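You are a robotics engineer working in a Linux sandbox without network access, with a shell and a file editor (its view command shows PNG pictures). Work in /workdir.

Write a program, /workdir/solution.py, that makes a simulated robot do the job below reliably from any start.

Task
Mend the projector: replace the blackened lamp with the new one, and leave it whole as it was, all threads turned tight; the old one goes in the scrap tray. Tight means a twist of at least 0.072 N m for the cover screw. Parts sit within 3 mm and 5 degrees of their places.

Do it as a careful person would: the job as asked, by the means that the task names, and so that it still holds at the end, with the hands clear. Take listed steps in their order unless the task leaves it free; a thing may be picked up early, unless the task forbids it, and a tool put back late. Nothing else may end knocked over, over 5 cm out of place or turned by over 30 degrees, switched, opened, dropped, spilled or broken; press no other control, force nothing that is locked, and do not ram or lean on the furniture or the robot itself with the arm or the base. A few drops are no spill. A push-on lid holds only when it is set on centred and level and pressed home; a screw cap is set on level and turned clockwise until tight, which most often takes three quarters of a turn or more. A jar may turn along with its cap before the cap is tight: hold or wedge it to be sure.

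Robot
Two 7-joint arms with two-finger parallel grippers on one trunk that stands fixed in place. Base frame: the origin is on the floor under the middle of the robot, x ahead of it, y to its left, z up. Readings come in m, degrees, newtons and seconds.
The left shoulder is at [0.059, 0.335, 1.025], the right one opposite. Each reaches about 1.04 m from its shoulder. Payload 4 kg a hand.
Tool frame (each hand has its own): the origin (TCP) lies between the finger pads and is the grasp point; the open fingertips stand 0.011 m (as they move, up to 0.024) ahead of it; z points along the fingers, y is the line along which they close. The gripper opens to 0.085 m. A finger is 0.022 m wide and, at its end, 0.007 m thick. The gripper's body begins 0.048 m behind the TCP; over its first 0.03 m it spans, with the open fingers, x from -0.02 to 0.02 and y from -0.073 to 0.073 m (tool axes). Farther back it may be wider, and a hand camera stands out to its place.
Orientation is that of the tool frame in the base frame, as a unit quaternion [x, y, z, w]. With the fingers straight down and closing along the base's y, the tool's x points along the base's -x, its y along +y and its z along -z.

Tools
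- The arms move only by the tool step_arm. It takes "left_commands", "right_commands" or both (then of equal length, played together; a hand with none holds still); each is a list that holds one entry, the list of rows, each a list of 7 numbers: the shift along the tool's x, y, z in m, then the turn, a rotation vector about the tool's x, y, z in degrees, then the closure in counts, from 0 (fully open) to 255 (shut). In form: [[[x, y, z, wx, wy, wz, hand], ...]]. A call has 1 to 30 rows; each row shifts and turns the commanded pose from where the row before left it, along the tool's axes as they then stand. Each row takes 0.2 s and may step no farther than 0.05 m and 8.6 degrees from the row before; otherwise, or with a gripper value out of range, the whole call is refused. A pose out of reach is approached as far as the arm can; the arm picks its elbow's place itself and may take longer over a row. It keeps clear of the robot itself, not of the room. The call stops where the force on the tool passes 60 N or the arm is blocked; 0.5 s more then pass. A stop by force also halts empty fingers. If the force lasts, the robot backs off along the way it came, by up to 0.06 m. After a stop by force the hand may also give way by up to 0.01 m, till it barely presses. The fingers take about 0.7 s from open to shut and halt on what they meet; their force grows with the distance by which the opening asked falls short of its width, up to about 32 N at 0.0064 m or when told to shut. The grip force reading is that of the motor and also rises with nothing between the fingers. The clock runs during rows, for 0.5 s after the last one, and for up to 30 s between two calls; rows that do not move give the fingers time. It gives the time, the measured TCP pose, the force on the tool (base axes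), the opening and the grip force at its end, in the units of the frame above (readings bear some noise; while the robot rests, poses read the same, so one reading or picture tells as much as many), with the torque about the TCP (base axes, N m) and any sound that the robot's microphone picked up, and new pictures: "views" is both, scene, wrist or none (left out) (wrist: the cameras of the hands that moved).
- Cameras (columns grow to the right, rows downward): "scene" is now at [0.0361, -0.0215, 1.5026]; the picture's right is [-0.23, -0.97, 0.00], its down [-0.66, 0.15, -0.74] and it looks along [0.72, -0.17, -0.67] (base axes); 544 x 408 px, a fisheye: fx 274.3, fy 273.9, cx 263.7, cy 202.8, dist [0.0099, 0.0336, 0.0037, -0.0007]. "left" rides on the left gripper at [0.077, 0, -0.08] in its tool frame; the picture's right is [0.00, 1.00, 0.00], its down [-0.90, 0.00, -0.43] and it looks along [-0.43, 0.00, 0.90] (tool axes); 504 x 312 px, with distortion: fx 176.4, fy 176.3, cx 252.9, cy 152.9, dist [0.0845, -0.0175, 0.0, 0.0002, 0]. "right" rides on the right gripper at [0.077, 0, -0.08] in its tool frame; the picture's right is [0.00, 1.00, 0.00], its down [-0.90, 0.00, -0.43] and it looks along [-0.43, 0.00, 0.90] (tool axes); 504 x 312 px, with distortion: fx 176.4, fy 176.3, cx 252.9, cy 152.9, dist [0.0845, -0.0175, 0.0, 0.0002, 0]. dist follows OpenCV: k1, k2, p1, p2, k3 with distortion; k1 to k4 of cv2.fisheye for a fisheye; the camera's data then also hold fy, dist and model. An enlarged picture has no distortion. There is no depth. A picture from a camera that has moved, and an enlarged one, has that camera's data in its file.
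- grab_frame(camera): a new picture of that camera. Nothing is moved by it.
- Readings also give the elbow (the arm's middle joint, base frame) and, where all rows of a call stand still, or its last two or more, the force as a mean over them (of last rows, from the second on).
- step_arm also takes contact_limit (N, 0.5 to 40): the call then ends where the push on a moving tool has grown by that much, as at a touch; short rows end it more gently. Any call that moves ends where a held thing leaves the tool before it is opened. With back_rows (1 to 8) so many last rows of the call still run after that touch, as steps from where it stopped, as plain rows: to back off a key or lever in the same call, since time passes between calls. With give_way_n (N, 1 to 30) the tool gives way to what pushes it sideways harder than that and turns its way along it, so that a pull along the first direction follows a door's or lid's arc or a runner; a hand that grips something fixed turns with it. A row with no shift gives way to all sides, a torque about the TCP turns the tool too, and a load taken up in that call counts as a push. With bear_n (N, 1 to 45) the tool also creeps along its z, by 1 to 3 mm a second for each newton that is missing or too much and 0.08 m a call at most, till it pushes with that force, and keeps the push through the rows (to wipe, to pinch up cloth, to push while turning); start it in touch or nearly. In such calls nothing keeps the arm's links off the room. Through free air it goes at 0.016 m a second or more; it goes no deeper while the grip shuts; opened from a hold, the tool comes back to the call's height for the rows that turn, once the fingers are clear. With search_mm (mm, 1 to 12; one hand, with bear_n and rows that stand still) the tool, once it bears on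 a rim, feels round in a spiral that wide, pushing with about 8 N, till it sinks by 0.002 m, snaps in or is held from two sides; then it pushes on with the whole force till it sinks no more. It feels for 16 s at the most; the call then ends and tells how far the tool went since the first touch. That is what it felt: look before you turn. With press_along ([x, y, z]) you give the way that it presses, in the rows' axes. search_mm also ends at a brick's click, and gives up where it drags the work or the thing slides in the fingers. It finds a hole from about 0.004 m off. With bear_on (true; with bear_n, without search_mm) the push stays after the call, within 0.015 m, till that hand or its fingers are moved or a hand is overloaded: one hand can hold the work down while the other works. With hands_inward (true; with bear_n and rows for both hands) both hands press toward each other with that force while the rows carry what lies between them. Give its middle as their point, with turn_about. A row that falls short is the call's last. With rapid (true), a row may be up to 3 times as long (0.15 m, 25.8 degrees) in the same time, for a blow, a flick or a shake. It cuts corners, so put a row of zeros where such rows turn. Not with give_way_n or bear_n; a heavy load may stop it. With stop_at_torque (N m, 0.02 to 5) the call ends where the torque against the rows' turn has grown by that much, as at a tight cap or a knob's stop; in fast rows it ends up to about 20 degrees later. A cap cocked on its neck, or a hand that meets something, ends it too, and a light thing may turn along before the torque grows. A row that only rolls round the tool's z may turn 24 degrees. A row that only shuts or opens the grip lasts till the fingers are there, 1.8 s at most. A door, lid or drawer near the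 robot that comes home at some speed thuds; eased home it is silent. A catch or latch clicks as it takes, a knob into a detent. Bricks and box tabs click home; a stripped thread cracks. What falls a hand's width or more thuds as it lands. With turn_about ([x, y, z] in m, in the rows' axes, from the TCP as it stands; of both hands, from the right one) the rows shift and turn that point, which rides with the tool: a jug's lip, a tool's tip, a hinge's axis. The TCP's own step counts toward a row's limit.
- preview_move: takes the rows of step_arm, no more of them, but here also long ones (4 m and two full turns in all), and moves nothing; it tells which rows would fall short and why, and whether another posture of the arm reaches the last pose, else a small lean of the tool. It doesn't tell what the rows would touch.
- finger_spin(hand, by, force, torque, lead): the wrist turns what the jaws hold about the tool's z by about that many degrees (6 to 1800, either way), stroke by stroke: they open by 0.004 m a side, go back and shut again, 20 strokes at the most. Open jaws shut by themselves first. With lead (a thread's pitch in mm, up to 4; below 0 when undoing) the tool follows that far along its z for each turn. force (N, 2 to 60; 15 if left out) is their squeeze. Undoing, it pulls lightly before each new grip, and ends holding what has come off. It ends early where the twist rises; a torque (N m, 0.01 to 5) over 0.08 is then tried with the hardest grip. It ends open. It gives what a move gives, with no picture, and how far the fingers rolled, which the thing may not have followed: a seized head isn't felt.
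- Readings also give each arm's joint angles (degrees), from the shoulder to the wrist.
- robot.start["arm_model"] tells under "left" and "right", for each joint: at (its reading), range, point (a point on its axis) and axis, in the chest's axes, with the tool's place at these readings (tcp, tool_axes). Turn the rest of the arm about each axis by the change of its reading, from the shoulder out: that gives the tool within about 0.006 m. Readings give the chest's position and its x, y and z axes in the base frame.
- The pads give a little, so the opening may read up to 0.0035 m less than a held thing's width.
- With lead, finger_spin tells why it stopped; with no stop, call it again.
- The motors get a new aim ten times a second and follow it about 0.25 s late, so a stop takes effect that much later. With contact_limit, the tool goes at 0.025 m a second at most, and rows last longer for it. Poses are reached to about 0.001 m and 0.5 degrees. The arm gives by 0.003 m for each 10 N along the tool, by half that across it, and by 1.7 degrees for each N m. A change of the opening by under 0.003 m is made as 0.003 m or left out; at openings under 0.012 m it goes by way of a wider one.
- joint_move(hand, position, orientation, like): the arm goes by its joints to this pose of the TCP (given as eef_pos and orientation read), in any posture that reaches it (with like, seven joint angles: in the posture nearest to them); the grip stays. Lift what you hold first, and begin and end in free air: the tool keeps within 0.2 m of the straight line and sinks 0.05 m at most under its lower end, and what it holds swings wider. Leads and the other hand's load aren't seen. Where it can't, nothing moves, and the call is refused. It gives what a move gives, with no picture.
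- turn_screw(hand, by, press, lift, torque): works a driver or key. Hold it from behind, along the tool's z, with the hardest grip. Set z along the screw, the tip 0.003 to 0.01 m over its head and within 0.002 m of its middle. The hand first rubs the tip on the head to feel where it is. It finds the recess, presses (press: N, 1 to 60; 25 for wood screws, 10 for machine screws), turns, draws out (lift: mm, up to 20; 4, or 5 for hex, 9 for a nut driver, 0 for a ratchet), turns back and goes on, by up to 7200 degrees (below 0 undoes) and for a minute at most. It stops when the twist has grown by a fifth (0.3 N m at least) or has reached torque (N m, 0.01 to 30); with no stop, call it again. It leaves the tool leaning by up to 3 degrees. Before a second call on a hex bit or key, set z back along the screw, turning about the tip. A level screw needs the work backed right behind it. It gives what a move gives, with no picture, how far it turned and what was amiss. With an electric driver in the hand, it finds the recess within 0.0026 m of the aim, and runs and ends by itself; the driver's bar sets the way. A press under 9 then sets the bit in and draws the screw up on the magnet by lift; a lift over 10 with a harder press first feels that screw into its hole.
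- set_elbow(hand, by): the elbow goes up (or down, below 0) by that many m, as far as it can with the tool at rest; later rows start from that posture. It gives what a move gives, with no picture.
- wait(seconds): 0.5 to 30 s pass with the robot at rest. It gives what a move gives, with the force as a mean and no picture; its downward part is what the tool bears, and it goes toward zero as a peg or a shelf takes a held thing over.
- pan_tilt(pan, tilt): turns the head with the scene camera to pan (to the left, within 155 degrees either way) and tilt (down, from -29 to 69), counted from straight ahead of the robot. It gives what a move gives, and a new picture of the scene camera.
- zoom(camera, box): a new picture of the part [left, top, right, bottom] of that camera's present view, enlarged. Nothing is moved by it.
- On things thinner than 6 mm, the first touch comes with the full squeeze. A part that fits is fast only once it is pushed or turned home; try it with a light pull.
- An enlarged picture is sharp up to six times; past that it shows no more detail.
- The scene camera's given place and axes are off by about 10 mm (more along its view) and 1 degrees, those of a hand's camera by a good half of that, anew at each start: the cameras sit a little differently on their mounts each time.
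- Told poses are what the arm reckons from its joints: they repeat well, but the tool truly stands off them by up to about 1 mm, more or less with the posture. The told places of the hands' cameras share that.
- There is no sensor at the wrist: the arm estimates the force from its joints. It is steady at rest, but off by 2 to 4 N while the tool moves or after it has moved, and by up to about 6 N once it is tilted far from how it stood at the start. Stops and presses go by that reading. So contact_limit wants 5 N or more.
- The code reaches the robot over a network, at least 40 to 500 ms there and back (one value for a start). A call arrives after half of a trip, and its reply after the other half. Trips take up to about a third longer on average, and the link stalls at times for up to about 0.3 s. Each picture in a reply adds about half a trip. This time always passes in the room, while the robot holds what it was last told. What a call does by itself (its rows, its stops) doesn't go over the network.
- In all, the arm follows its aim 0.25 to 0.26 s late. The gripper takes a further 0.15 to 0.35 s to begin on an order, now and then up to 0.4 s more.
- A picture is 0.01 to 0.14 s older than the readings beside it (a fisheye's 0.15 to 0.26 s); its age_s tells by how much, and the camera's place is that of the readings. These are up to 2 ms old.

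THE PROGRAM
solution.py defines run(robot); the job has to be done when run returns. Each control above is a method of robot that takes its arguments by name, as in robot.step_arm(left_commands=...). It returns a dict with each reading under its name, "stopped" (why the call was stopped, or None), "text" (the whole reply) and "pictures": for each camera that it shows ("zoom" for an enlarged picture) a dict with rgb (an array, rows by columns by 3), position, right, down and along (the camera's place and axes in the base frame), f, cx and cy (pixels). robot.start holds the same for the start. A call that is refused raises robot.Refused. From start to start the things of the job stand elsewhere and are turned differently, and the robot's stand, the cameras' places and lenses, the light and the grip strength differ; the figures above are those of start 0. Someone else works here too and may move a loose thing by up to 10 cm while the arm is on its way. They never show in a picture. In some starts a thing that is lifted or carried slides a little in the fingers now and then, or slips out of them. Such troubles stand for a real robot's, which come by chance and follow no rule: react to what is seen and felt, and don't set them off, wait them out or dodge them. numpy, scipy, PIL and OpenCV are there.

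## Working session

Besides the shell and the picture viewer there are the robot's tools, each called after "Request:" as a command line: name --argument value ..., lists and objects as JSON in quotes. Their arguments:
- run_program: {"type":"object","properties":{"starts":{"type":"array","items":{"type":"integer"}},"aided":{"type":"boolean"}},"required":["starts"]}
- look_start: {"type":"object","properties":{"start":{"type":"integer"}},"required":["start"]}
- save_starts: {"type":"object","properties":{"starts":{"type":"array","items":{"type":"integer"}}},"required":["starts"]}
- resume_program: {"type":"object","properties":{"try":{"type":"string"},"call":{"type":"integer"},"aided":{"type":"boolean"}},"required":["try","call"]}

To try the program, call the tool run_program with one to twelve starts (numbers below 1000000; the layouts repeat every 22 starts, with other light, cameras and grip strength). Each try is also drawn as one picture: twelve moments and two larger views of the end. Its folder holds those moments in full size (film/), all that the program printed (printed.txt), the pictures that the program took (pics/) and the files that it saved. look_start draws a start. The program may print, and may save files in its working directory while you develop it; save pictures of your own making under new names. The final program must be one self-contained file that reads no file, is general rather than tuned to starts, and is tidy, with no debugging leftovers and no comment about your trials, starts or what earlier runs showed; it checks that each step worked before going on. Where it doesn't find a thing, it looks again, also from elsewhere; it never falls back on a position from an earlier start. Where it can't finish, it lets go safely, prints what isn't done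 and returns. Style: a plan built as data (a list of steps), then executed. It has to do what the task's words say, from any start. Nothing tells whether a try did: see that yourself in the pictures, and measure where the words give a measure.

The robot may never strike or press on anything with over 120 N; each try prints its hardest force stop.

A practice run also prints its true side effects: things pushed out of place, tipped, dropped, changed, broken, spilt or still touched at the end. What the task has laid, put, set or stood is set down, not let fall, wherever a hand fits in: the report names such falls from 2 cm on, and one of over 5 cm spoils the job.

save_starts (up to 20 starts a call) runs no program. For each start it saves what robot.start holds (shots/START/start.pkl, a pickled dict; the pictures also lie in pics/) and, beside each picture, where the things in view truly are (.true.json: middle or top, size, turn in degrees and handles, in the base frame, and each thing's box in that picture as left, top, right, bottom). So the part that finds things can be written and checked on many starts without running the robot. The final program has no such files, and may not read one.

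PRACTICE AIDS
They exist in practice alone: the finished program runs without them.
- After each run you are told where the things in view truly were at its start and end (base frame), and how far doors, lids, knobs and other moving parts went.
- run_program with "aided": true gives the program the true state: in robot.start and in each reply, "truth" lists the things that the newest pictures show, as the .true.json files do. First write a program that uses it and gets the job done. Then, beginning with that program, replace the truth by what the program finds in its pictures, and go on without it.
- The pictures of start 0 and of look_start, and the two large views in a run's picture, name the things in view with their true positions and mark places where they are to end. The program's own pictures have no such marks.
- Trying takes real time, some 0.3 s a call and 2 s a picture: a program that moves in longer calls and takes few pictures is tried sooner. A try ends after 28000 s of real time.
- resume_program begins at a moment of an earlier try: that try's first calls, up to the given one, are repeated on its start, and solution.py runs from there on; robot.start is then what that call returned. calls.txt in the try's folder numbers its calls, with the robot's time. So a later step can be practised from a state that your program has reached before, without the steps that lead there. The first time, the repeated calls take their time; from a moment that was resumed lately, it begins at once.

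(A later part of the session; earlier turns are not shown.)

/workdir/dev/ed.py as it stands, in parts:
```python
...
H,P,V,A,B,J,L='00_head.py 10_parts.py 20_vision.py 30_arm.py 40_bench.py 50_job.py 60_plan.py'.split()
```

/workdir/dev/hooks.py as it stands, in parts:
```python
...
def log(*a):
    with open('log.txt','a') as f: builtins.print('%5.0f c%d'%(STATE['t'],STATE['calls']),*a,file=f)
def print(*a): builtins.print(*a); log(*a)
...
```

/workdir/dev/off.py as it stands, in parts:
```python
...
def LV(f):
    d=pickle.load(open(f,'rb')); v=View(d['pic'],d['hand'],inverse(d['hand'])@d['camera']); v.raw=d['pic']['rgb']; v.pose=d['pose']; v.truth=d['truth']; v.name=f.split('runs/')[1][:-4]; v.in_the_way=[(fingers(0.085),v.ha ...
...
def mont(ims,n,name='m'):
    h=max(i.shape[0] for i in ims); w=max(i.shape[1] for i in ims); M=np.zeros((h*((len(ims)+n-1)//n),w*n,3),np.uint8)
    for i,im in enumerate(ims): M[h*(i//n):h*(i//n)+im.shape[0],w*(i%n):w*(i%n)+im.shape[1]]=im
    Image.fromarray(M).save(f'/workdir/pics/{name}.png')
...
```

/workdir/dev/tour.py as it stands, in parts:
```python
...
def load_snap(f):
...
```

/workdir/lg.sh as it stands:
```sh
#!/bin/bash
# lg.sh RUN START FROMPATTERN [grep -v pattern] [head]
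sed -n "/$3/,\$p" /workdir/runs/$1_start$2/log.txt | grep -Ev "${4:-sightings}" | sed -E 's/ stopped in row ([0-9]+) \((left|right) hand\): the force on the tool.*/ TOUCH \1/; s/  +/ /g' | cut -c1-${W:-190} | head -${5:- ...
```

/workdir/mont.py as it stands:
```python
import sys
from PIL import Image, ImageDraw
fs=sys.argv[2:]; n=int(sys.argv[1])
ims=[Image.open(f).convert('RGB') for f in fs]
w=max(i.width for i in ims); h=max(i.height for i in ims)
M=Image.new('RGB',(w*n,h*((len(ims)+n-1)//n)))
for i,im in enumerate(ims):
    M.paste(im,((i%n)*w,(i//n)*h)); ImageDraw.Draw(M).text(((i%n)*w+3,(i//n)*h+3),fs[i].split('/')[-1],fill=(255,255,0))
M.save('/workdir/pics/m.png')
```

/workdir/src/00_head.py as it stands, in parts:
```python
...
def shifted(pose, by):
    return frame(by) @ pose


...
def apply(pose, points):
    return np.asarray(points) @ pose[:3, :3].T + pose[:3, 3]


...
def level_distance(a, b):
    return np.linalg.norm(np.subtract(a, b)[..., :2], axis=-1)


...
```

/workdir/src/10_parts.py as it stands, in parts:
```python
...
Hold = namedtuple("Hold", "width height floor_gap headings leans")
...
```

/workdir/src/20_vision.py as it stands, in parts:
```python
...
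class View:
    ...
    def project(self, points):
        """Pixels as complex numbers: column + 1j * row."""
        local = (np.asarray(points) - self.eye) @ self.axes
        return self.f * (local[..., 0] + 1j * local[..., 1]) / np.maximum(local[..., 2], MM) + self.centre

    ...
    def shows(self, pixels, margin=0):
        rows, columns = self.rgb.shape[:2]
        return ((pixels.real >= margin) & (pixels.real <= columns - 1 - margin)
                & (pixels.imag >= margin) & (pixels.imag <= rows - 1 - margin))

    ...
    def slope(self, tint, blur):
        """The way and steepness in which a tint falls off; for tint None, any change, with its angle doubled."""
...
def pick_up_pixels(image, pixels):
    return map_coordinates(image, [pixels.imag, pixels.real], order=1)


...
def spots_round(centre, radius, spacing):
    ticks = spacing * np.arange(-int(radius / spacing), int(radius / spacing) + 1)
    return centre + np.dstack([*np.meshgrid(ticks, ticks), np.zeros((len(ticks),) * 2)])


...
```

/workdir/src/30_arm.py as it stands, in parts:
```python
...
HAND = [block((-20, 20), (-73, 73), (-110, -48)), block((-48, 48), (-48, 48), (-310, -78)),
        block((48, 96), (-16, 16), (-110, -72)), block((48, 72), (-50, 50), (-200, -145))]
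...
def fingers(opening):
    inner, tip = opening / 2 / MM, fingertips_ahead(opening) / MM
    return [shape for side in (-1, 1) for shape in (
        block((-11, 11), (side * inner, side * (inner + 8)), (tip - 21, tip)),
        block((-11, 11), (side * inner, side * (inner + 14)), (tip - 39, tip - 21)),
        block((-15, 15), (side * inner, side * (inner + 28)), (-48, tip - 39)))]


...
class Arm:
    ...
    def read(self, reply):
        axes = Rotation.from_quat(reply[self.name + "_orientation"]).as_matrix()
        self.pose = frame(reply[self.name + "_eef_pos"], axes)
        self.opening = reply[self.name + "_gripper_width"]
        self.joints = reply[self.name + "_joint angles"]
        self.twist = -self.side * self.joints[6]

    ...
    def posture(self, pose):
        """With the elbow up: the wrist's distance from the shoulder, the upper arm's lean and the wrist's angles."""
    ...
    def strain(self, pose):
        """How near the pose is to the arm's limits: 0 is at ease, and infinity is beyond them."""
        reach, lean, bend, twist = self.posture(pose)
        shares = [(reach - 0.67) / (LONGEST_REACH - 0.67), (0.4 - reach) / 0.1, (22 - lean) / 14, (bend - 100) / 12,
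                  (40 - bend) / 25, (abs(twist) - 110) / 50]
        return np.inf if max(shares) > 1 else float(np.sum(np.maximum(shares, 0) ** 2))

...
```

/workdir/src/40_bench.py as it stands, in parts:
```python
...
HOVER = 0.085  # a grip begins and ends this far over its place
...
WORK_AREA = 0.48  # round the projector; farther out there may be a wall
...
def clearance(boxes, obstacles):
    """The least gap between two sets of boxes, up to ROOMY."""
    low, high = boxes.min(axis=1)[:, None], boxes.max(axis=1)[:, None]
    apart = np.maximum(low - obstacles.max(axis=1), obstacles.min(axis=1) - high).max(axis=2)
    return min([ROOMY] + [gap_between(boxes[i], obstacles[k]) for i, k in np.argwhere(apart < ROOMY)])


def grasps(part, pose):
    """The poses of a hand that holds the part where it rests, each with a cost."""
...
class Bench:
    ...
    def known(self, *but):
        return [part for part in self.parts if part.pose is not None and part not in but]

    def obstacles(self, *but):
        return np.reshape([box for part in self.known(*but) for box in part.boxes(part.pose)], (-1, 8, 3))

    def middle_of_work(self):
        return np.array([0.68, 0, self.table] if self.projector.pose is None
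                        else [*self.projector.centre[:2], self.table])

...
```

```bash
cd /workdir && W=200 ./lg.sh 040 18 'STEP 2' 'sightings' 50; cat dev/tour.py dev/off.py
```

```text
 90 c62 STEP 2 stand the new lamp within reach real 134
 97 c66 spots v016 [[0.55, 0.58], [0.5, 0.52], [0.6, 0.6], [0.45, 0.52], [0.65, 0.62], [0.7, 0.61], [0.55, 0.53], [0.6, 0.55], [0.62, -0.23], [0.55, 0.35], [0.65, 0.57], [0.55, 0.48]]
 97 c66 plan new lamp cost 1.3 left [ 0.8253 -0.0312 0.7678] tilt 45 posture [ 0.667 71.986 31.656 79.749]
 107 c69 examine left new lamp v017 score 0.80 [ 0.8055 -0.0315 0.7527] d 0.21 err [0.9 0.1 0.7] yaw 3.2/93.0 tilt 90.0/90
 122 c79 taken new lamp w 0.0248 g 30.9 j [44.9, 66.1, 29.3, 51.7, 5.8, 30.2, -48.2]
 122 c80 grip new lamp v018 sc 0.81 moved [-3.5 0.2 2.6] turn [-0. 5.9 -0.1] w 0.0248 new err [-0.3 0.3 -1.1] yaw 3.8/93.0 tilt 84.5/90
 132 c85 grip new lamp v019 sc 0.80 moved [-1.1 -0.1 0.4] turn [-0. -2.7 0.7] w 0.0248 new err [ 2. 0.6 -3.3] yaw 149.8/-131.0 tilt 92.8/96
 147 c92 left 29 {'contact_limit': 6} [0.5557, 0.5735, 0.7688] F [-1.9, 0.0, 0.4] T -0.28 w 0.0248 g 31.2 j [2, 80, 49, 42, -15, 95, -124] TOUCH 25
 154 c97 examine left new lamp v020 score 0.81 [0.5764 0.5617 0.7487] d 0.21 err [ 1.9 0.2 -3.2] yaw 149.4/-120.0 tilt 90.0/90
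 166 c102 spots v021 [[0.5, 0.52], [0.66, 0.62], [0.45, 0.52], [0.71, 0.6], [0.54, 0.49], [0.67, 0.57], [0.55, 0.35], [0.56, 0.44], [0.53, 0.4], [0.72, 0.55], [0.59, 0.5], [0.63, 0.53]]
 166 c102 plan new lamp cost 1.8 left [0.5371 0.585 0.7654] tilt 30 posture [ 0.477 48.557 35.575 -122.039]
 172 c105 examine left new lamp v022 score 0.78 [0.5751 0.5627 0.7499] d 0.21 err [ 0.4 1. -2.1] yaw 150.0/-120.0 tilt 90.0/90
 186 c115 taken new lamp w 0.0248 g 31.2 j [-55.2, 40.5, -16.6, 98.1, -30.6, 37.5, 96.9]
 186 c116 grip new lamp v023 sc 0.81 moved [ 0.4 -0.7 -2.2] turn [-0.1 3.2 0. ] w 0.0248 new err [-0.8 1.8 -2.3] yaw 150.0/-121.0 tilt 93.7/90
 186 c116 TROUBLE no place for the new lamp ['stand_ready', 'move_to_free_spot', 'carry', 'put', 'plan', 'cheapest']
 191 c118 STEP 2 stand the new lamp within reach real 210
 196 c121 spots v024 [[0.55, 0.58], [0.5, 0.52], [0.6, 0.6], [0.45, 0.52], [0.55, 0.53], [0.6, 0.55], [0.65, 0.62], [0.55, 0.35], [0.55, 0.48], [0.53, 0.62], [0.55, 0.4], [0.65, 0.55]]
 196 c121 taken new lamp w 0.0248 g 31.4 j [-31.8, 20.9, -32.4, 83.8, 11.3, 78.6, 143.6]
 196 c122 grip new lamp v025 sc 0.83 moved [-1.1 -0.1 3.4] turn [-0. -1.2 -0.2] w 0.0248 new err [ 1.2 0.6 -1.3] yaw 35.4/171.0 tilt 62.3/59
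 210 c127 grip new lamp v026 sc 0.82 moved [-0.2 0.1 0.3] turn [-0. -0.8 0.2] w 0.0248 new err [ 0.4 0.4 -0.1] yaw -90.4/7.0 tilt 89.4/86
 224 c134 left 29 {'contact_limit': 6} [0.5515, 0.56, 0.7724] F [-1.3, -1.4, 0.8] T -0.15 w 0.0248 g 31.2 j [8, 52, 29, 96, 11, 31, -90] TOUCH 23
 230 c139 examine left new lamp v027 score 0.71 [0.5517 0.6056 0.7531] d 0.21 err [0.8 2.1 1.1] yaw -89.9/0.0 tilt 89.9/90
 241 c144 spots v028 [[0.45, 0.52], [0.65, 0.62], [0.7, 0.61], [0.5, 0.51], [0.64, 0.57], [0.55, 0.35], [0.55, 0.48], [0.72, 0.56], [0.55, 0.4], [0.61, 0.52], [0.76, 0.29]]
 241 c144 plan new lamp cost 0.7 left [0.5518 0.5544 0.7683] tilt 45 posture [ 0.495 55.266 51.403 143.067]
 250 c148 examine left new lamp v029 score 0.82 [0.5519 0.6039 0.7532] d 0.21 err [0.9 0.4 1.2] yaw -89.9/0.0 tilt 89.9/90
 265 c158 taken new lamp w 0.0248 g 31.0 j [20.1, 49.2, 33.4, 97.2, 32.0, 41.4, -112.1]
 265 c159 grip new lamp v030 sc 0.86 moved [-0.8 0.1 0.6] turn [-0.1 -0.2 0.1] w 0.0248 new err [ 0.9 -0.1 -0.4] yaw -89.7/0.0 tilt 90.1/90
 275 c164 grip new lamp v031 sc 0.83 moved [-0.1 -0.1 0.1] turn [-0. 0.3 -0.5] w 0.0248 new err [0.2 1.1 0.2] yaw 120.1/-87.0 tilt 0.4/0
 292 c172 left 1 {} [0.4541, 0.5034, 0.7828] F [-1.4, -1.8, 1.2] T -0.34 w 0.0409 g 0.0 j [1, 54, -1, 95, 42, 66, 29] heard: crash
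 298 c176 examine left new lamp v032 score 0.03 [0.4429 0.5464 0.7316] d 0.20 err [ 6342.9 6396.4 60732.1] yaw 120.1/-92.0 tilt 0.0/0
 312 c183 examine right new lamp v033 score 0.31 [0.4748 0.4636 0.7518] d 0.24 err [ 6346.7 6318.3 60723.8] yaw 170.5/-92.0 tilt 90.0/0
 312 c184 examine right new lamp v034 score 0.28 [0.4745 0.4636 0.752 ] d 0.24 err [ 6346. 6313.4 60724. ] yaw -179.5/-92.0 tilt 90.0/0
 316 c186 right 2 {} [0.4486, 0.3889, 0.9732] F [-0.2, 0.3, -1.3] T 0.03 w 0.0851 g 0.0 j [44, 56, -25, 47, -4, 46, 39] stopped in row 2 (right hand): the arm was blocked (hand on the other stops so f
 321 c187 right 24 {} [0.4898, -0.4002, 1.0545] F [0.6, 1.4, 0.7] T -0.1 w 0.0851 g 0.2 j [-33, 21, -35, 83, 13, 80, 143] stops so far: 1
 322 c188 right 2 {} [0.4898, -0.3997, 1.0474] F [0.2, 0.4, 1.1] T 0.08 w 0.0851 g 0.1 j [-34, 21, -35, 84, 12, 78, 142] stops so far: 1
 332 c194 right 18 {} [0.2918, 0.1252, 0.9875] F [-0.2, -0.8, -0.9] T -0.23 w 0.0851 g 0.1 j [18, 45, -46, 77, -9, 72, 98] stops so far: 1
 333 c195 right 6 {} [0.2911, 0.1248, 0.8465] F [0.4, 0.7, -0.1] T 0.04 w 0.0851 g 0.1 j [19, 57, -42, 85, -6, 56, 106] stops so far: 1
 333 c196 examine right new lamp v036 score 0.35 [0.2013 0.1956 0.7512] d 0.24 err [ 6104.7 6017.3 60723.2] yaw -83.2/-92.0 tilt 90.0/0
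 333 c197 examine right new lamp v037 score 0.32 [0.2009 0.1955 0.75 ] d 0.24 err [ 6104.4 6017.2 60722. ] yaw -82.9/-92.0 tilt 90.0/0
 336 c198 right 6 {} [0.2911, 0.1241, 0.9883] F [0.2, 0.2, -0.8] T 0.02 w 0.0851 g 0.1 j [17, 45, -46, 77, -9, 72, 98] stops so far: 1
 340 c199 right 16 {} [0.6881, -0.2105, 0.9851] F [0.6, 0.6, 0.6] T -0.18 w 0.0851 g 0.0 j [-21, 40, -26, 79, -26, 48, 77] stops so far: 1
 342 c200 right 5 {} [0.6867, -0.2094, 0.8462] F [-0.1, 1.1, 0.8] T -0.09 w 0.0851 g 0.1 j [-22, 52, -29, 87, -28, 31, 90] stops so far: 1
 342 c201 examine right new lamp v038 score 0.40 [ 0.7577 -0.0276 0.7527] d 0.29 err [ 6653.9 5794.1 60724.7] yaw -97.6/-92.0 tilt 90.0/0
 342 c202 examine right new lamp v039 score 0.35 [ 0.7631 -0.0295 0.7543] d 0.29 err [ 6655.4 5793.1 60726.3] yaw -105.8/-92.0 tilt 90.0/0
 344 c203 right 6 {} [0.6862, -0.2091, 0.9882] F [0.2, 1.0, -0.4] T -0.1 w 0.0851 g 0.1 j [-20, 39, -26, 80, -26, 47, 77] stops so far: 1
 345 c204 right 3 {} [0.7172, -0.1658, 0.9877] F [0.5, 0.4, 0.7] T -0.12 w 0.0851 g 0.0 j [-14, 49, -27, 59, -20, 64, 80] stops so far: 1
 347 c205 right 6 {} [0.7177, -0.1666, 0.8459] F [0.6, 0.7, 1.0] T -0.06 w 0.0851 g 0.0 j [-15, 59, -27, 68, -22, 49, 92] stops so far: 1
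 347 c206 examine right new lamp v040 score 0.33 [ 0.7546 -0.0244 0.7522] d 0.26 err [ 6652.6 5797.2 60724.2] yaw -94.1/-92.0 tilt 90.0/0
 347 c207 examine right new lamp v041 score 0.29 [ 0.7589 -0.025 0.7526] d 0.26 err [ 6654.4 5796.9 60724.6] yaw -99.1/-92.0 tilt 90.0/0
 350 c208 right 6 {} [0.7166, -0.1654, 0.9886] F [1.2, 1.1, 0.4] T -0.03 w 0.0851 g 0.1 j [-14, 49, -26, 60, -21, 63, 82] stops so far: 1
exec(open('/workdir/dev/off.py').read())
exec(compile(open('/workdir/src/40_bench.py').read(),'b','exec')); exec(compile(open('/workdir/src/50_job.py').read(),'j','exec'))
class Fake:
    start=pickle.load(open('/workdir/shots/0/start.pkl','rb'))
def load_tour(f):
    T=pickle.load(open(f,'rb'))
    for t in T:
        vs=[]
        for d in t['views']:
            v=View(d['pic'],d['hand'],inverse(d['hand'])@d['camera']); v.raw=d['pic']['rgb']; v.in_the_way=[(fingers(0.085),v.hand)]; vs.append(v)
        t['views']=vs
    truth={}
    for t in T: truth.update(t['truth'])
    return T,truth
def true_proj(truth):
    c=truth['lamp cover'][0]; return frame([*c['centre'][:2],.8072])@turn(c['yaw']*Z)
def load_snap(f):
    import io
    job=Job(Fake); PARTS=['projector','leaflet','tray','driver','new_lamp','old_lamp','shield','cover']
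    class U(pickle.Unpickler):
        def persistent_load(s,n): return Fake if n=='robot' else job.arms[int(n[3])] if n.startswith('arm') else getattr(job,n)
    d=U(open(f,'rb')).load(); vars(job).update(d['job'])
    for s,v in zip(job.screws,d['screws']): vars(s).update(v)
    for a,v in zip(job.arms,d['arms']): vars(a).update(v)
    for n,v in d['parts'].items(): vars(getattr(job,n)).update(v)
    return job
import sys,glob,pickle,time
for f in sorted(glob.glob('/workdir/src/[0123]*.py')): exec(compile(open(f).read(),f,'exec'))
from PIL import Image
np.set_printoptions(precision=4,suppress=True,linewidth=160)
def LV(f):
    d=pickle.load(open(f,'rb')); v=View(d['pic'],d['hand'],inverse(d['hand'])@d['camera']); v.raw=d['pic']['rgb']; v.pose=d['pose']; v.truth=d['truth']; v.name=f.split('runs/')[1][:-4]; v.in_the_way=[(fingers(0.085),v.hand)]; return v
def draw(v,shapes,pose,k=1):
    im=cv2.resize(v.raw,None,fx=k,fy=k,interpolation=cv2.INTER_CUBIC)
    for t,_,px,n in outline(v,shapes,pose,5):
        for u in px:
            if abs(u)<3000: cv2.circle(im,(int(round((u.real+.5)*k-.5)),int(round((u.imag+.5)*k-.5))),0 if k==1 else 1,(0,255,0),-1)
    return im
def crop(v,im,pose,mid,r,k):
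    c=(v.project(apply(pose,mid))+.5)*k; r=int(r); im=cv2.copyMakeBorder(im,r,r,r,r,cv2.BORDER_CONSTANT); return im[int(c.imag):int(c.imag)+2*r,int(c.real):int(c.real)+2*r]
def mont(ims,n,name='m'):
    h=max(i.shape[0] for i in ims); w=max(i.shape[1] for i in ims); M=np.zeros((h*((len(ims)+n-1)//n),w*n,3),np.uint8)
    for i,im in enumerate(ims): M[h*(i//n):h*(i//n)+im.shape[0],w*(i%n):w*(i%n)+im.shape[1]]=im
    Image.fromarray(M).save(f'/workdir/pics/{name}.png')
def true_lamp(v,name='lamp'):
    t=v.truth.get(name)
    if not t: return None
    t=t[0]
    if t['tilt']<10: return frame(np.array(t['centre'])-.0285*Z)
def tune(make,g,views,poses,slack,steps=(.6,.3,.15)):
    g=np.array(g,float)
    def sc(g,poses):
        t=0
        for v,P in zip(views,poses):
            for tint,_,px,n in outline(v,make(g),P,2):
                ok=v.shows(px,2); s=agreement(pick_up_pixels(v.slope(tint,1.2),px),n,tint)[ok]; t+=np.sqrt(np.maximum(s,0)).mean()*ok.sum()**.5 if ok.any() else 0
        return t
    for st in steps:
        poses=[fit([v],make(g),P,slack).pose for v,P in zip(views,poses)]; b=sc(g,poses)
        for _ in range(3):
          for i in range(len(g)):
            for d in(st,-st):
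                h=g.copy(); h[i]+=d; s=sc(h,poses)
                if s>b: b,g=s,h; break
    return g,poses
```

```bash
cd /workdir && ls runs/*/*_spots.jpg runs/039_*/head.pkl; python3 mont.py 3 runs/040_start18/v028*.jpg runs/040_start2/v016*.jpg runs/040_start6/v020*.jpg $(ls runs/040_start10/*spots.jpg | head -1) $(ls runs/040_start20/*spots.jpg | head -1)  runs/040_start16/v002*.jpg
```

```text
runs/031_start13/v021_spots.jpg
runs/033_start13/v021_spots.jpg
runs/034_start0/v079_spots.jpg
runs/034_start0/v084_spots.jpg
runs/034_start13/v018_spots.jpg
runs/035_start10/v048_spots.jpg
runs/035_start10/v052_spots.jpg
runs/035_start10/v063_spots.jpg
runs/035_start10/v064_spots.jpg
runs/035_start13/v018_spots.jpg
runs/035_start19/v039_spots.jpg
runs/035_start19/v043_spots.jpg
runs/035_start2/v046_spots.jpg
runs/035_start2/v050_spots.jpg
runs/035_start2/v058_spots.jpg
runs/035_start2/v059_spots.jpg
runs/035_start20/v041_spots.jpg
runs/035_start20/v045_spots.jpg
runs/035_start20/v058_spots.jpg
runs/035_start20/v059_spots.jpg
runs/035_start21/v018_spots.jpg
runs/035_start21/v040_spots.jpg
runs/035_start21/v042_spots.jpg
runs/035_start6/v019_spots.jpg
runs/035_start6/v040_spots.jpg
runs/035_start6/v043_spots.jpg
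runs/039_start1/head.pkl
runs/039_start10/head.pkl
runs/039_start13/head.pkl
runs/039_start16/head.pkl
runs/039_start18/head.pkl
runs/039_start19/head.pkl
runs/039_start2/head.pkl
runs/039_start20/head.pkl
runs/039_start21/head.pkl
runs/039_start22/head.pkl
runs/039_start3/head.pkl
runs/039_start6/head.pkl
runs/040_start10/v024_spots.jpg
runs/040_start10/v029_spots.jpg
runs/040_start18/v016_spots.jpg
runs/040_start18/v021_spots.jpg
runs/040_start18/v024_spots.jpg
runs/040_start18/v028_spots.jpg
runs/040_start18/v054_spots.jpg
runs/040_start2/v016_spots.jpg
runs/040_start2/v017_spots.jpg
runs/040_start20/v016_spots.jpg
runs/040_start20/v021_spots.jpg
runs/040_start6/v020_spots.jpg
```

View /workdir/pics/m.png

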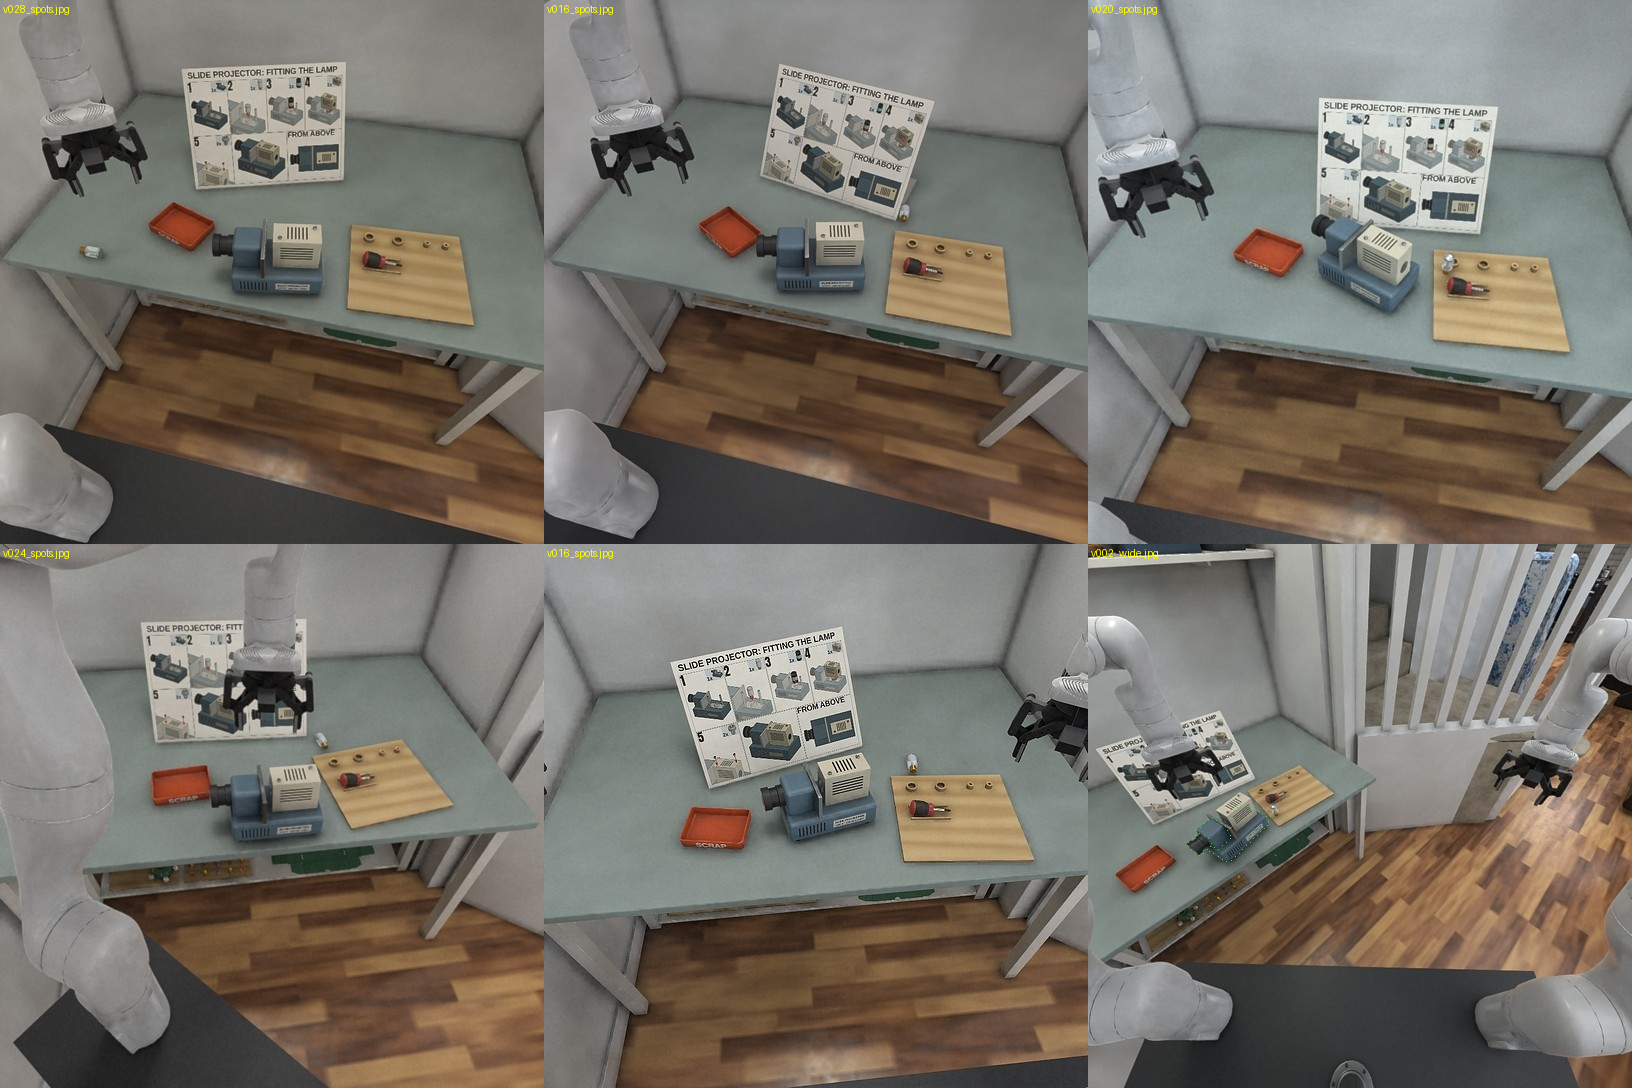

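```bash
cd /workdir && sed -i "s/vars(job).update(d\['job'\])$/vars(job).update(d['job']); job.head.mount=d['head']/" dev/tour.py && cat > dev/y1.py <<'E'
exec(open('/workdir/dev/tour.py').read())
job=load_snap(glob.glob('/workdir/runs/040_start2/snap_02_c61.pkl')[0]); L=job.new_lamp
print(job.leaflet.boxes(job.leaflet.pose)[0].round(3)); print(L.pose)
for c,h in grasps(L,L.pose):
    out=[]
    for arm in job.arms:
        boxes=apply(h,[s.box for s in HAND+fingers(.0407)])
        out.append('%s strain %.1f %s'%(arm.name,arm.strain(h)+arm.strain(shifted(h,HOVER*Z)),np.round(arm.posture(h),2)))
    print('%.1f'%c,h[:3,2].round(2),'gap %.1f'%(1000*clearance(boxes,job.obstacles(L))),'low %.3f'%boxes[...,2].min(),*out)
E
python3 dev/y1.py; python3 mont.py 2 runs/040_start2/v014*.jpg runs/040_start18/v017*.jpg
```

```text
[[ 0.818 -0.027  0.743]
 [ 0.814 -0.026  0.745]
 [ 0.913  0.382  0.743]
 [ 0.909  0.383  0.745]
 [ 0.964 -0.061  1.003]
 [ 0.96  -0.06   1.005]
 [ 1.059  0.348  1.003]
 [ 1.055  0.349  1.005]]
[[ 0.     -0.0079  1.      0.8138]
 [ 0.      1.      0.0079 -0.0495]
 [-1.      0.      0.      0.7532]
 [ 0.      0.      0.      1.    ]]
0.0 [-0.71 -0.01 -0.71] gap -13.4 low 0.745 left strain inf [   1.09   91.98  129.47 -152.47] right strain inf [  1.07  92.03 131.06 159.64]
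0.0 [ 0.71  0.01 -0.71] gap -10.1 low 0.745 left strain 0.2 [ 0.68 73.81 31.63 72.93] right strain 1.1 [  0.63  66.64  19.89 -86.61]
0.4 [-0.64 -0.01 -0.77] gap -21.0 low 0.745 left strain inf [   1.07   91.    125.82 -153.35] right strain inf [  1.04  91.03 127.26 160.34]
0.4 [ 0.64  0.01 -0.77] gap -12.2 low 0.745 left strain 0.5 [ 0.7  75.35 37.54 57.71] right strain 0.6 [  0.64  67.22  23.74 -61.53]
0.8 [-0.77 -0.01 -0.64] gap -14.2 low 0.745 left strain inf [   1.11   93.01  133.04 -151.34] right strain inf [  1.09  93.09 134.78 158.73]
0.8 [ 0.77  0.01 -0.64] gap -8.0 low 0.745 left strain 0.3 [ 0.66 73.31 29.02 91.3 ] right strain 1.2 [   0.61   66.8    20.76 -114.43]
1.2 [-0.57 -0.   -0.82] gap -23.7 low 0.745 left strain inf [   1.05   90.1   122.08 -154.02] right strain inf [  1.02  90.11 123.38 160.86]
1.2 [ 0.57  0.   -0.82] gap -14.3 low 0.745 left strain 1.4 [ 0.71 78.52 46.74 46.2 ] right strain 0.1 [  0.67  68.68  31.08 -45.07]
1.6 [-0.5  -0.   -0.87] gap -34.4 low 0.745 left strain inf [   1.03   89.28  118.26 -154.48] right strain inf [  1.    89.26 119.42 161.24]
1.6 [ 0.5   0.   -0.87] gap -16.5 low 0.745 left strain inf [ 0.74 88.99 65.89 35.56] right strain 0.3 [  0.69  71.24  40.72 -35.01]
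2.0 [-0.42 -0.   -0.91] gap -58.2 low 0.745 left strain inf [   1.01   88.55  114.35 -154.77] right strain inf [  0.97  88.5  115.37 161.46]
2.0 [ 0.42  0.   -0.91] gap -15.8 low 0.745 left strain inf [ 0.76 88.07 70.64 33.1 ] right strain 1.3 [  0.71  75.55  52.75 -28.51]
2.4 [-0.34 -0.   -0.94] gap -59.0 low 0.745 left strain inf [   0.98   87.91  110.35 -154.89] right strain inf [  0.95  87.84 111.22 161.56]
2.4 [ 0.34  0.   -0.94] gap -14.2 low 0.745 left strain inf [ 0.78 87.38 75.35 31.1 ] right strain inf [  0.74  87.22  74.31 -23.2 ]
2.8 [-0.17 -0.   -0.98] gap -41.3 low 0.745 left strain inf [   0.93   86.99  102.07 -154.62] right strain inf [  0.9   86.87 102.62 161.35]
2.8 [ 0.17  0.   -0.98] gap -16.7 low 0.745 left strain inf [ 0.83 86.62 84.55 28.19] right strain inf [  0.79  86.45  84.2  -20.85]
3.2 [-0. -0. -1.] gap -23.8 low 0.745 left strain inf [   0.88   86.61   93.39 -153.63] right strain inf [  0.84  86.46  93.54 160.59]
3.2 [ 0.  0. -1.] gap -23.8 low 0.745 left strain inf [ 0.88 86.61 93.39 26.37] right strain inf [  0.84  86.46  93.54 -19.41]
```

View /workdir/pics/m.png

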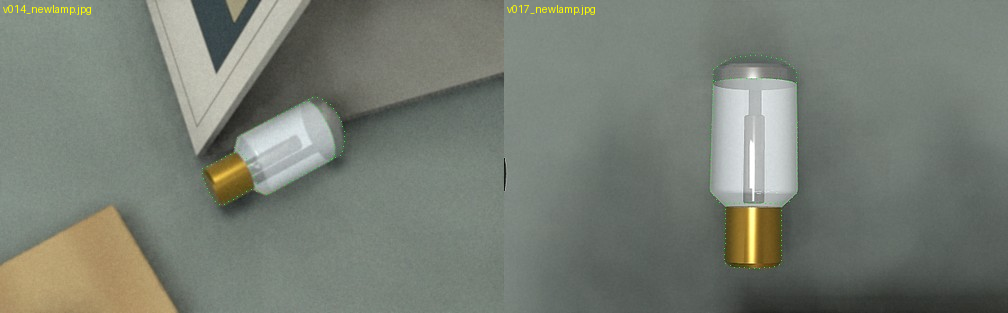

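```bash
cd /workdir && W=220 ./lg.sh 035 2 'STEP 2' 'sightings' 24; ls runs/035_start2 | head -80 | tr '\n' ' '; cat runs/035_start2/printed.txt | tail -5
```

```text
calls.txt film film.png log.txt pics printed.txt solution.py v001_wide.jpg v001_wide.pkl v002_projector.jpg v002_projector.pkl v003_projector.jpg v003_projector.pkl v004_wide.jpg v004_wide.pkl v005_leaflet.jpg v005_leaflet.pkl v006_leaflet.jpg v006_leaflet.pkl v007_leaflet.jpg v007_leaflet.pkl v008_wide.jpg v008_wide.pkl v009_scraptray.jpg v009_scraptray.pkl v010_wide.jpg v010_wide.pkl v011_screwdriver.jpg v011_screwdriver.pkl v012_screwdriver.jpg v012_screwdriver.pkl v013_screwdriver.jpg v013_screwdriver.pkl v014_wide.jpg v014_wide.pkl v015_newlamp.jpg v015_newlamp.pkl v016_newlamp.jpg v016_newlamp.pkl v017_newlamp.jpg v017_newlamp.pkl v018_wide.jpg v018_wide.pkl v019_leaflet.jpg v019_leaflet.pkl v020_leaflet.jpg v020_leaflet.pkl v021_leaflet.jpg v021_leaflet.pkl v022_wide.jpg v022_wide.pkl v023_screwdriver.jpg v023_screwdriver.pkl v024_screwdriver.jpg v024_screwdriver.pkl v025_screwdriver.jpg v025_screwdriver.pkl v026_wide.jpg v026_wide.pkl v027_newlamp.jpg v027_newlamp.pkl v028_screwdriver.jpg v028_screwdriver.pkl v029_projector.jpg v029_projector.pkl v030_slots.jpg v030_slots.pkl v031_projector.jpg v031_projector.pkl v032_slots.jpg v032_slots.pkl v033_screwdriver.jpg v033_screwdriver.pkl v034_projector.jpg v034_projector.pkl v035_grip.jpg v035_grip.pkl v036_projector.jpg v036_projector.pkl v037_grip.jpg Could not fit the new lamp: no hand can take the new lamp to its place.
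```

```bash
cd /workdir && grep -nE 'new lamp|STEP|TROUB' runs/035_start2/log.txt | grep -v sightings | sed -E 's/  +/ /g' | cut -c1-200 | head -40; ls runs/035_start2/*newlamp.jpg; python3 mont.py 3 runs/035_start2/v005*.jpg runs/035_start2/v015*.jpg runs/035_start2/v027*.jpg runs/035_start2/v047*.jpg runs/035_start2/v014*.jpg runs/035_start2/v049*.jpg
```

```text
1: 0 c0 STEP set up the hand cameras real 0
4: 12 c9 STEP find the projector, the scrap tray, the screwdriver and the new lamp real 10
19: 16 c25 examine left new lamp v015 score 0.35 [0.9914 0.2639 0.7535] d 0.67 err [176.8 314.6 1.5] yaw 3.5/-90.0 tilt 90.0/90
20: 16 c26 examine left new lamp v016 score 0.35 [1.0128 0.2318 0.7537] d 0.69 err [186.2 304.1 1.7] yaw 54.8/-90.0 tilt 90.0/90
21: 16 c27 examine left new lamp v017 score 0.40 [1.0133 0.2316 0.7534] d 0.69 err [186.6 304. 1.4] yaw 55.1/-90.0 tilt 90.0/90
31: 34 c41 examine right new lamp v027 score 0.90 [ 0.8145 -0.0471 0.753 ] d 0.55 err [-0. 2. 1.] yaw 0.3/-90.0 tilt 90.0/90
33: 46 c44 STEP make room round the screwdriver real 58
35: 46 c44 STEP break the cover screws loose real 58
64: 184 c129 STEP undo the first screw real 195
70: 310 c181 STEP undo the second screw real 337
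76: 434 c236 STEP take the cover off real 486
84: 495 c272 STEP take the heat shield off real 545
92: 557 c308 STEP put the blackened lamp in the scrap tray real 601
100: 607 c337 STEP fit the new lamp real 647
102: 618 c341 TROUBLE no hand can take the new lamp to its place ['fit_lamp', 'bring_nearer', 'carry', 'g', 'take', 'approach', '<lambda>', 'g', 'choose_grasp', 'cheapest']
103: 618 c341 STEP fit the new lamp real 654
105: 618 c342 TROUBLE no hand can take the new lamp to its place ['fit_lamp', 'bring_nearer', 'carry', 'g', 'take', 'approach', '<lambda>', 'g', 'choose_grasp', 'cheapest']
106: 618 c342 Could not fit the new lamp: no hand can take the new lamp to its place.
runs/035_start2/v015_newlamp.jpg
runs/035_start2/v016_newlamp.jpg
runs/035_start2/v017_newlamp.jpg
runs/035_start2/v027_newlamp.jpg
```

View /workdir/pics/m.png

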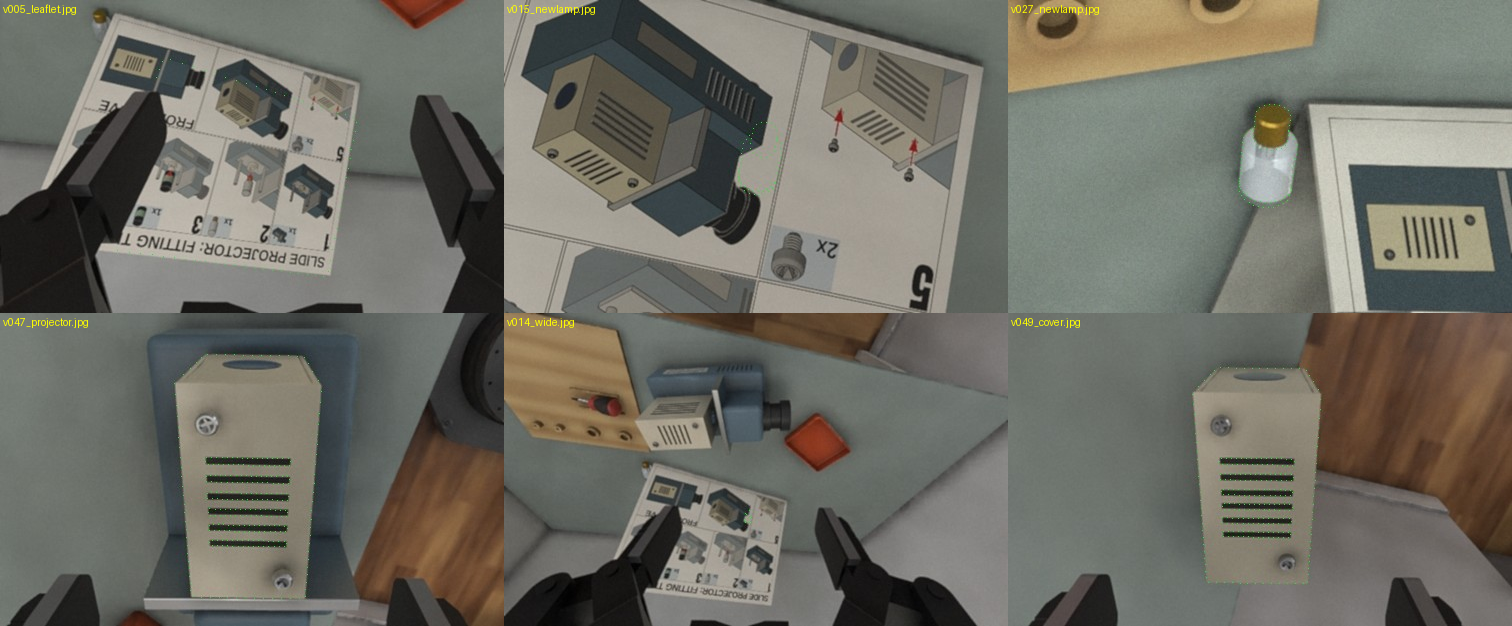

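```bash
cd /workdir && rm -rf src_old2 && cp -r src src_old2 && cat dev/ed.py && cat > dev/y2.py <<'E'
exec(open('/workdir/dev/tour.py').read())
job=load_snap(glob.glob('/workdir/runs/040_start2/snap_02_c61.pkl')[0]); L=job.new_lamp
for h0 in (.004,.006,.008):
  for op in (.0235,):
    L.hold=Hold(.0155,h0,.003,(0,-15,15),(55,50,45))
    for c,h in grasps(L,L.pose):
        arm=job.arms[1]
        boxes=apply(h,[s.box for s in HAND+fingers(op)])
        print(h0,op,'%.1f'%c,h[:3,2].round(2),'gap %.1f'%(1000*clearance(boxes,job.obstacles(L))),'low %.3f'%boxes[:4,:,2].min(),[round(a.strain(h)+a.strain(shifted(h,HOVER*Z)),1) for a in job.arms])
E
python3 dev/y2.py
cat > dev/y3.py <<'E'
exec(open('/workdir/dev/tour.py').read())
import os
def bare_room(view, spots, sample):
    """For a grid of spots: how many cells it is to the rim of the plain surface that most of the sample lies on."""
    pixels, image = view.project(spots), np.log(0.02 + cv2.GaussianBlur(view.rgb, (0, 0), 1))
    colours = np.dstack([pick_up_pixels(image[..., channel], pixels) for channel in range(3)])
    edges = pick_up_pixels(np.abs(view.slope(None, 1)), pixels)

    def alike(some, colour):
        return (np.ptp(some - colour, axis=-1) < TOL) & (abs(some[..., 1] - colour[1]) < 0.35)

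    usual = max(colours[sample][::10], key=lambda colour: alike(colours[sample], colour).sum())
    usual = np.median(colours[sample & alike(colours, usual)], axis=0)
    bare = view.shows(pixels, 3) & alike(colours, usual) & (edges < ED)
    patches = cv2.connectedComponents(cv2.erode(np.uint8(bare), np.ones((3, 3))), connectivity=4)[1]
    bare = (patches > 0) & np.isin(patches, patches[sample])
    return 1+cv2.distanceTransform(np.uint8(bare), cv2.DIST_L2, 5)
TOL=float(sys.argv[1]); ED=float(sys.argv[2])
ims=[]
for f in ['18/v028','2/v016','6/v020','10/v024','20/v016','10/v029']:
    s,n=f.split('/'); v=LV(glob.glob(f'/workdir/runs/040_start{s}/{n}*.pkl')[0]); job=load_snap(glob.glob(f'/workdir/runs/040_start{s}/snap_02*.pkl')[0])
    centre=job.middle_of_work(); spots=spots_round(centre,WORK_AREA+.07,.005)
    away = {thing: level_distance(spots, thing.centre) - thing.radius for thing in job.known(job.leaflet)}
    room = .005 * np.max([bare_room(v, spots, (away[t] > 0) & (away[t] < 0.05)) for t in (job.projector, job.tray, job.driver)], axis=0)
    im=v.raw.copy(); px=v.project(spots)
    for th,col in((.006,(255,255,0)),(.045,(0,0,255)),(.07,(255,0,255))):
        for u in px[(room>th)&v.shows(px,1)]: im[int(u.imag),int(u.real)]=col
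    ims.append(im[:400])
mont(ims,3)
E
python3 dev/y3.py 0.16 0.03
```

```text
def sub(f,a,b,n=1):
    f='/workdir/src/'+f; s=open(f).read(); assert s.count(a)>=1,(f,a); assert n==0 or s.count(a)==1,('many',f,a); open(f,'w').write(s.replace(a,b))
def between(f,a,b,new):
    f='/workdir/src/'+f; s=open(f).read(); i=s.index(a); k=len(s) if b is None else s.index(b,i+1); open(f,'w').write(s[:i]+new+s[k:])
H,P,V,A,B,J,L='00_head.py 10_parts.py 20_vision.py 30_arm.py 40_bench.py 50_job.py 60_plan.py'.split()
0.004 0.0235 0.0 [ 0.82  0.01 -0.57] gap 1.0 low 0.772 [0.3, 1.1]
0.004 0.0235 0.0 [ 0.79 -0.21 -0.57] gap -20.2 low 0.772 [2.1, 0.1]
0.004 0.0235 0.0 [ 0.79  0.22 -0.57] gap 4.0 low 0.772 [0.0, inf]
0.004 0.0235 0.4 [ 0.77  0.01 -0.64] gap 0.7 low 0.781 [0.3, 1.1]
0.004 0.0235 0.4 [ 0.74 -0.19 -0.64] gap -12.8 low 0.781 [inf, 0.0]
0.004 0.0235 0.4 [ 0.74  0.2  -0.64] gap 2.2 low 0.781 [0.2, inf]
0.004 0.0235 0.8 [ 0.71  0.01 -0.71] gap 0.4 low 0.788 [0.2, 1.2]
0.004 0.0235 0.8 [ 0.68 -0.18 -0.71] gap 0.4 low 0.788 [inf, 0.0]
0.004 0.0235 0.8 [ 0.68  0.19 -0.71] gap 0.6 low 0.788 [0.4, inf]
0.006 0.0235 0.0 [ 0.82  0.01 -0.57] gap 0.5 low 0.772 [0.3, 1.1]
0.006 0.0235 0.0 [ 0.79 -0.21 -0.57] gap -20.7 low 0.772 [2.1, 0.1]
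0.006 0.0235 0.0 [ 0.79  0.22 -0.57] gap 2.2 low 0.772 [0.0, inf]
0.006 0.0235 0.4 [ 0.77  0.01 -0.64] gap 0.2 low 0.781 [0.3, 1.1]
0.006 0.0235 0.4 [ 0.74 -0.19 -0.64] gap -12.4 low 0.781 [inf, 0.0]
0.006 0.0235 0.4 [ 0.74  0.2  -0.64] gap 0.5 low 0.781 [0.2, inf]
0.006 0.0235 0.8 [ 0.71  0.01 -0.71] gap 0.1 low 0.788 [0.2, 1.2]
0.006 0.0235 0.8 [ 0.68 -0.18 -0.71] gap 0.8 low 0.788 [inf, 0.0]
0.006 0.0235 0.8 [ 0.68  0.19 -0.71] gap -0.5 low 0.788 [0.5, inf]
0.008 0.0235 0.0 [ 0.82  0.01 -0.57] gap 0.1 low 0.772 [0.3, 1.1]
0.008 0.0235 0.0 [ 0.79 -0.21 -0.57] gap -21.2 low 0.772 [2.2, 0.1]
0.008 0.0235 0.0 [ 0.79  0.22 -0.57] gap 0.5 low 0.772 [0.1, inf]
0.008 0.0235 0.4 [ 0.77  0.01 -0.64] gap -0.1 low 0.781 [0.3, 1.1]
0.008 0.0235 0.4 [ 0.74 -0.19 -0.64] gap -11.9 low 0.781 [inf, 0.0]
0.008 0.0235 0.4 [ 0.74  0.2  -0.64] gap -0.4 low 0.781 [0.2, inf]
0.008 0.0235 0.8 [ 0.71  0.01 -0.71] gap -0.1 low 0.788 [0.2, 1.2]
0.008 0.0235 0.8 [ 0.68 -0.18 -0.71] gap 0.8 low 0.788 [inf, 0.0]
0.008 0.0235 0.8 [ 0.68  0.19 -0.71] gap -0.9 low 0.788 [0.6, inf]
```

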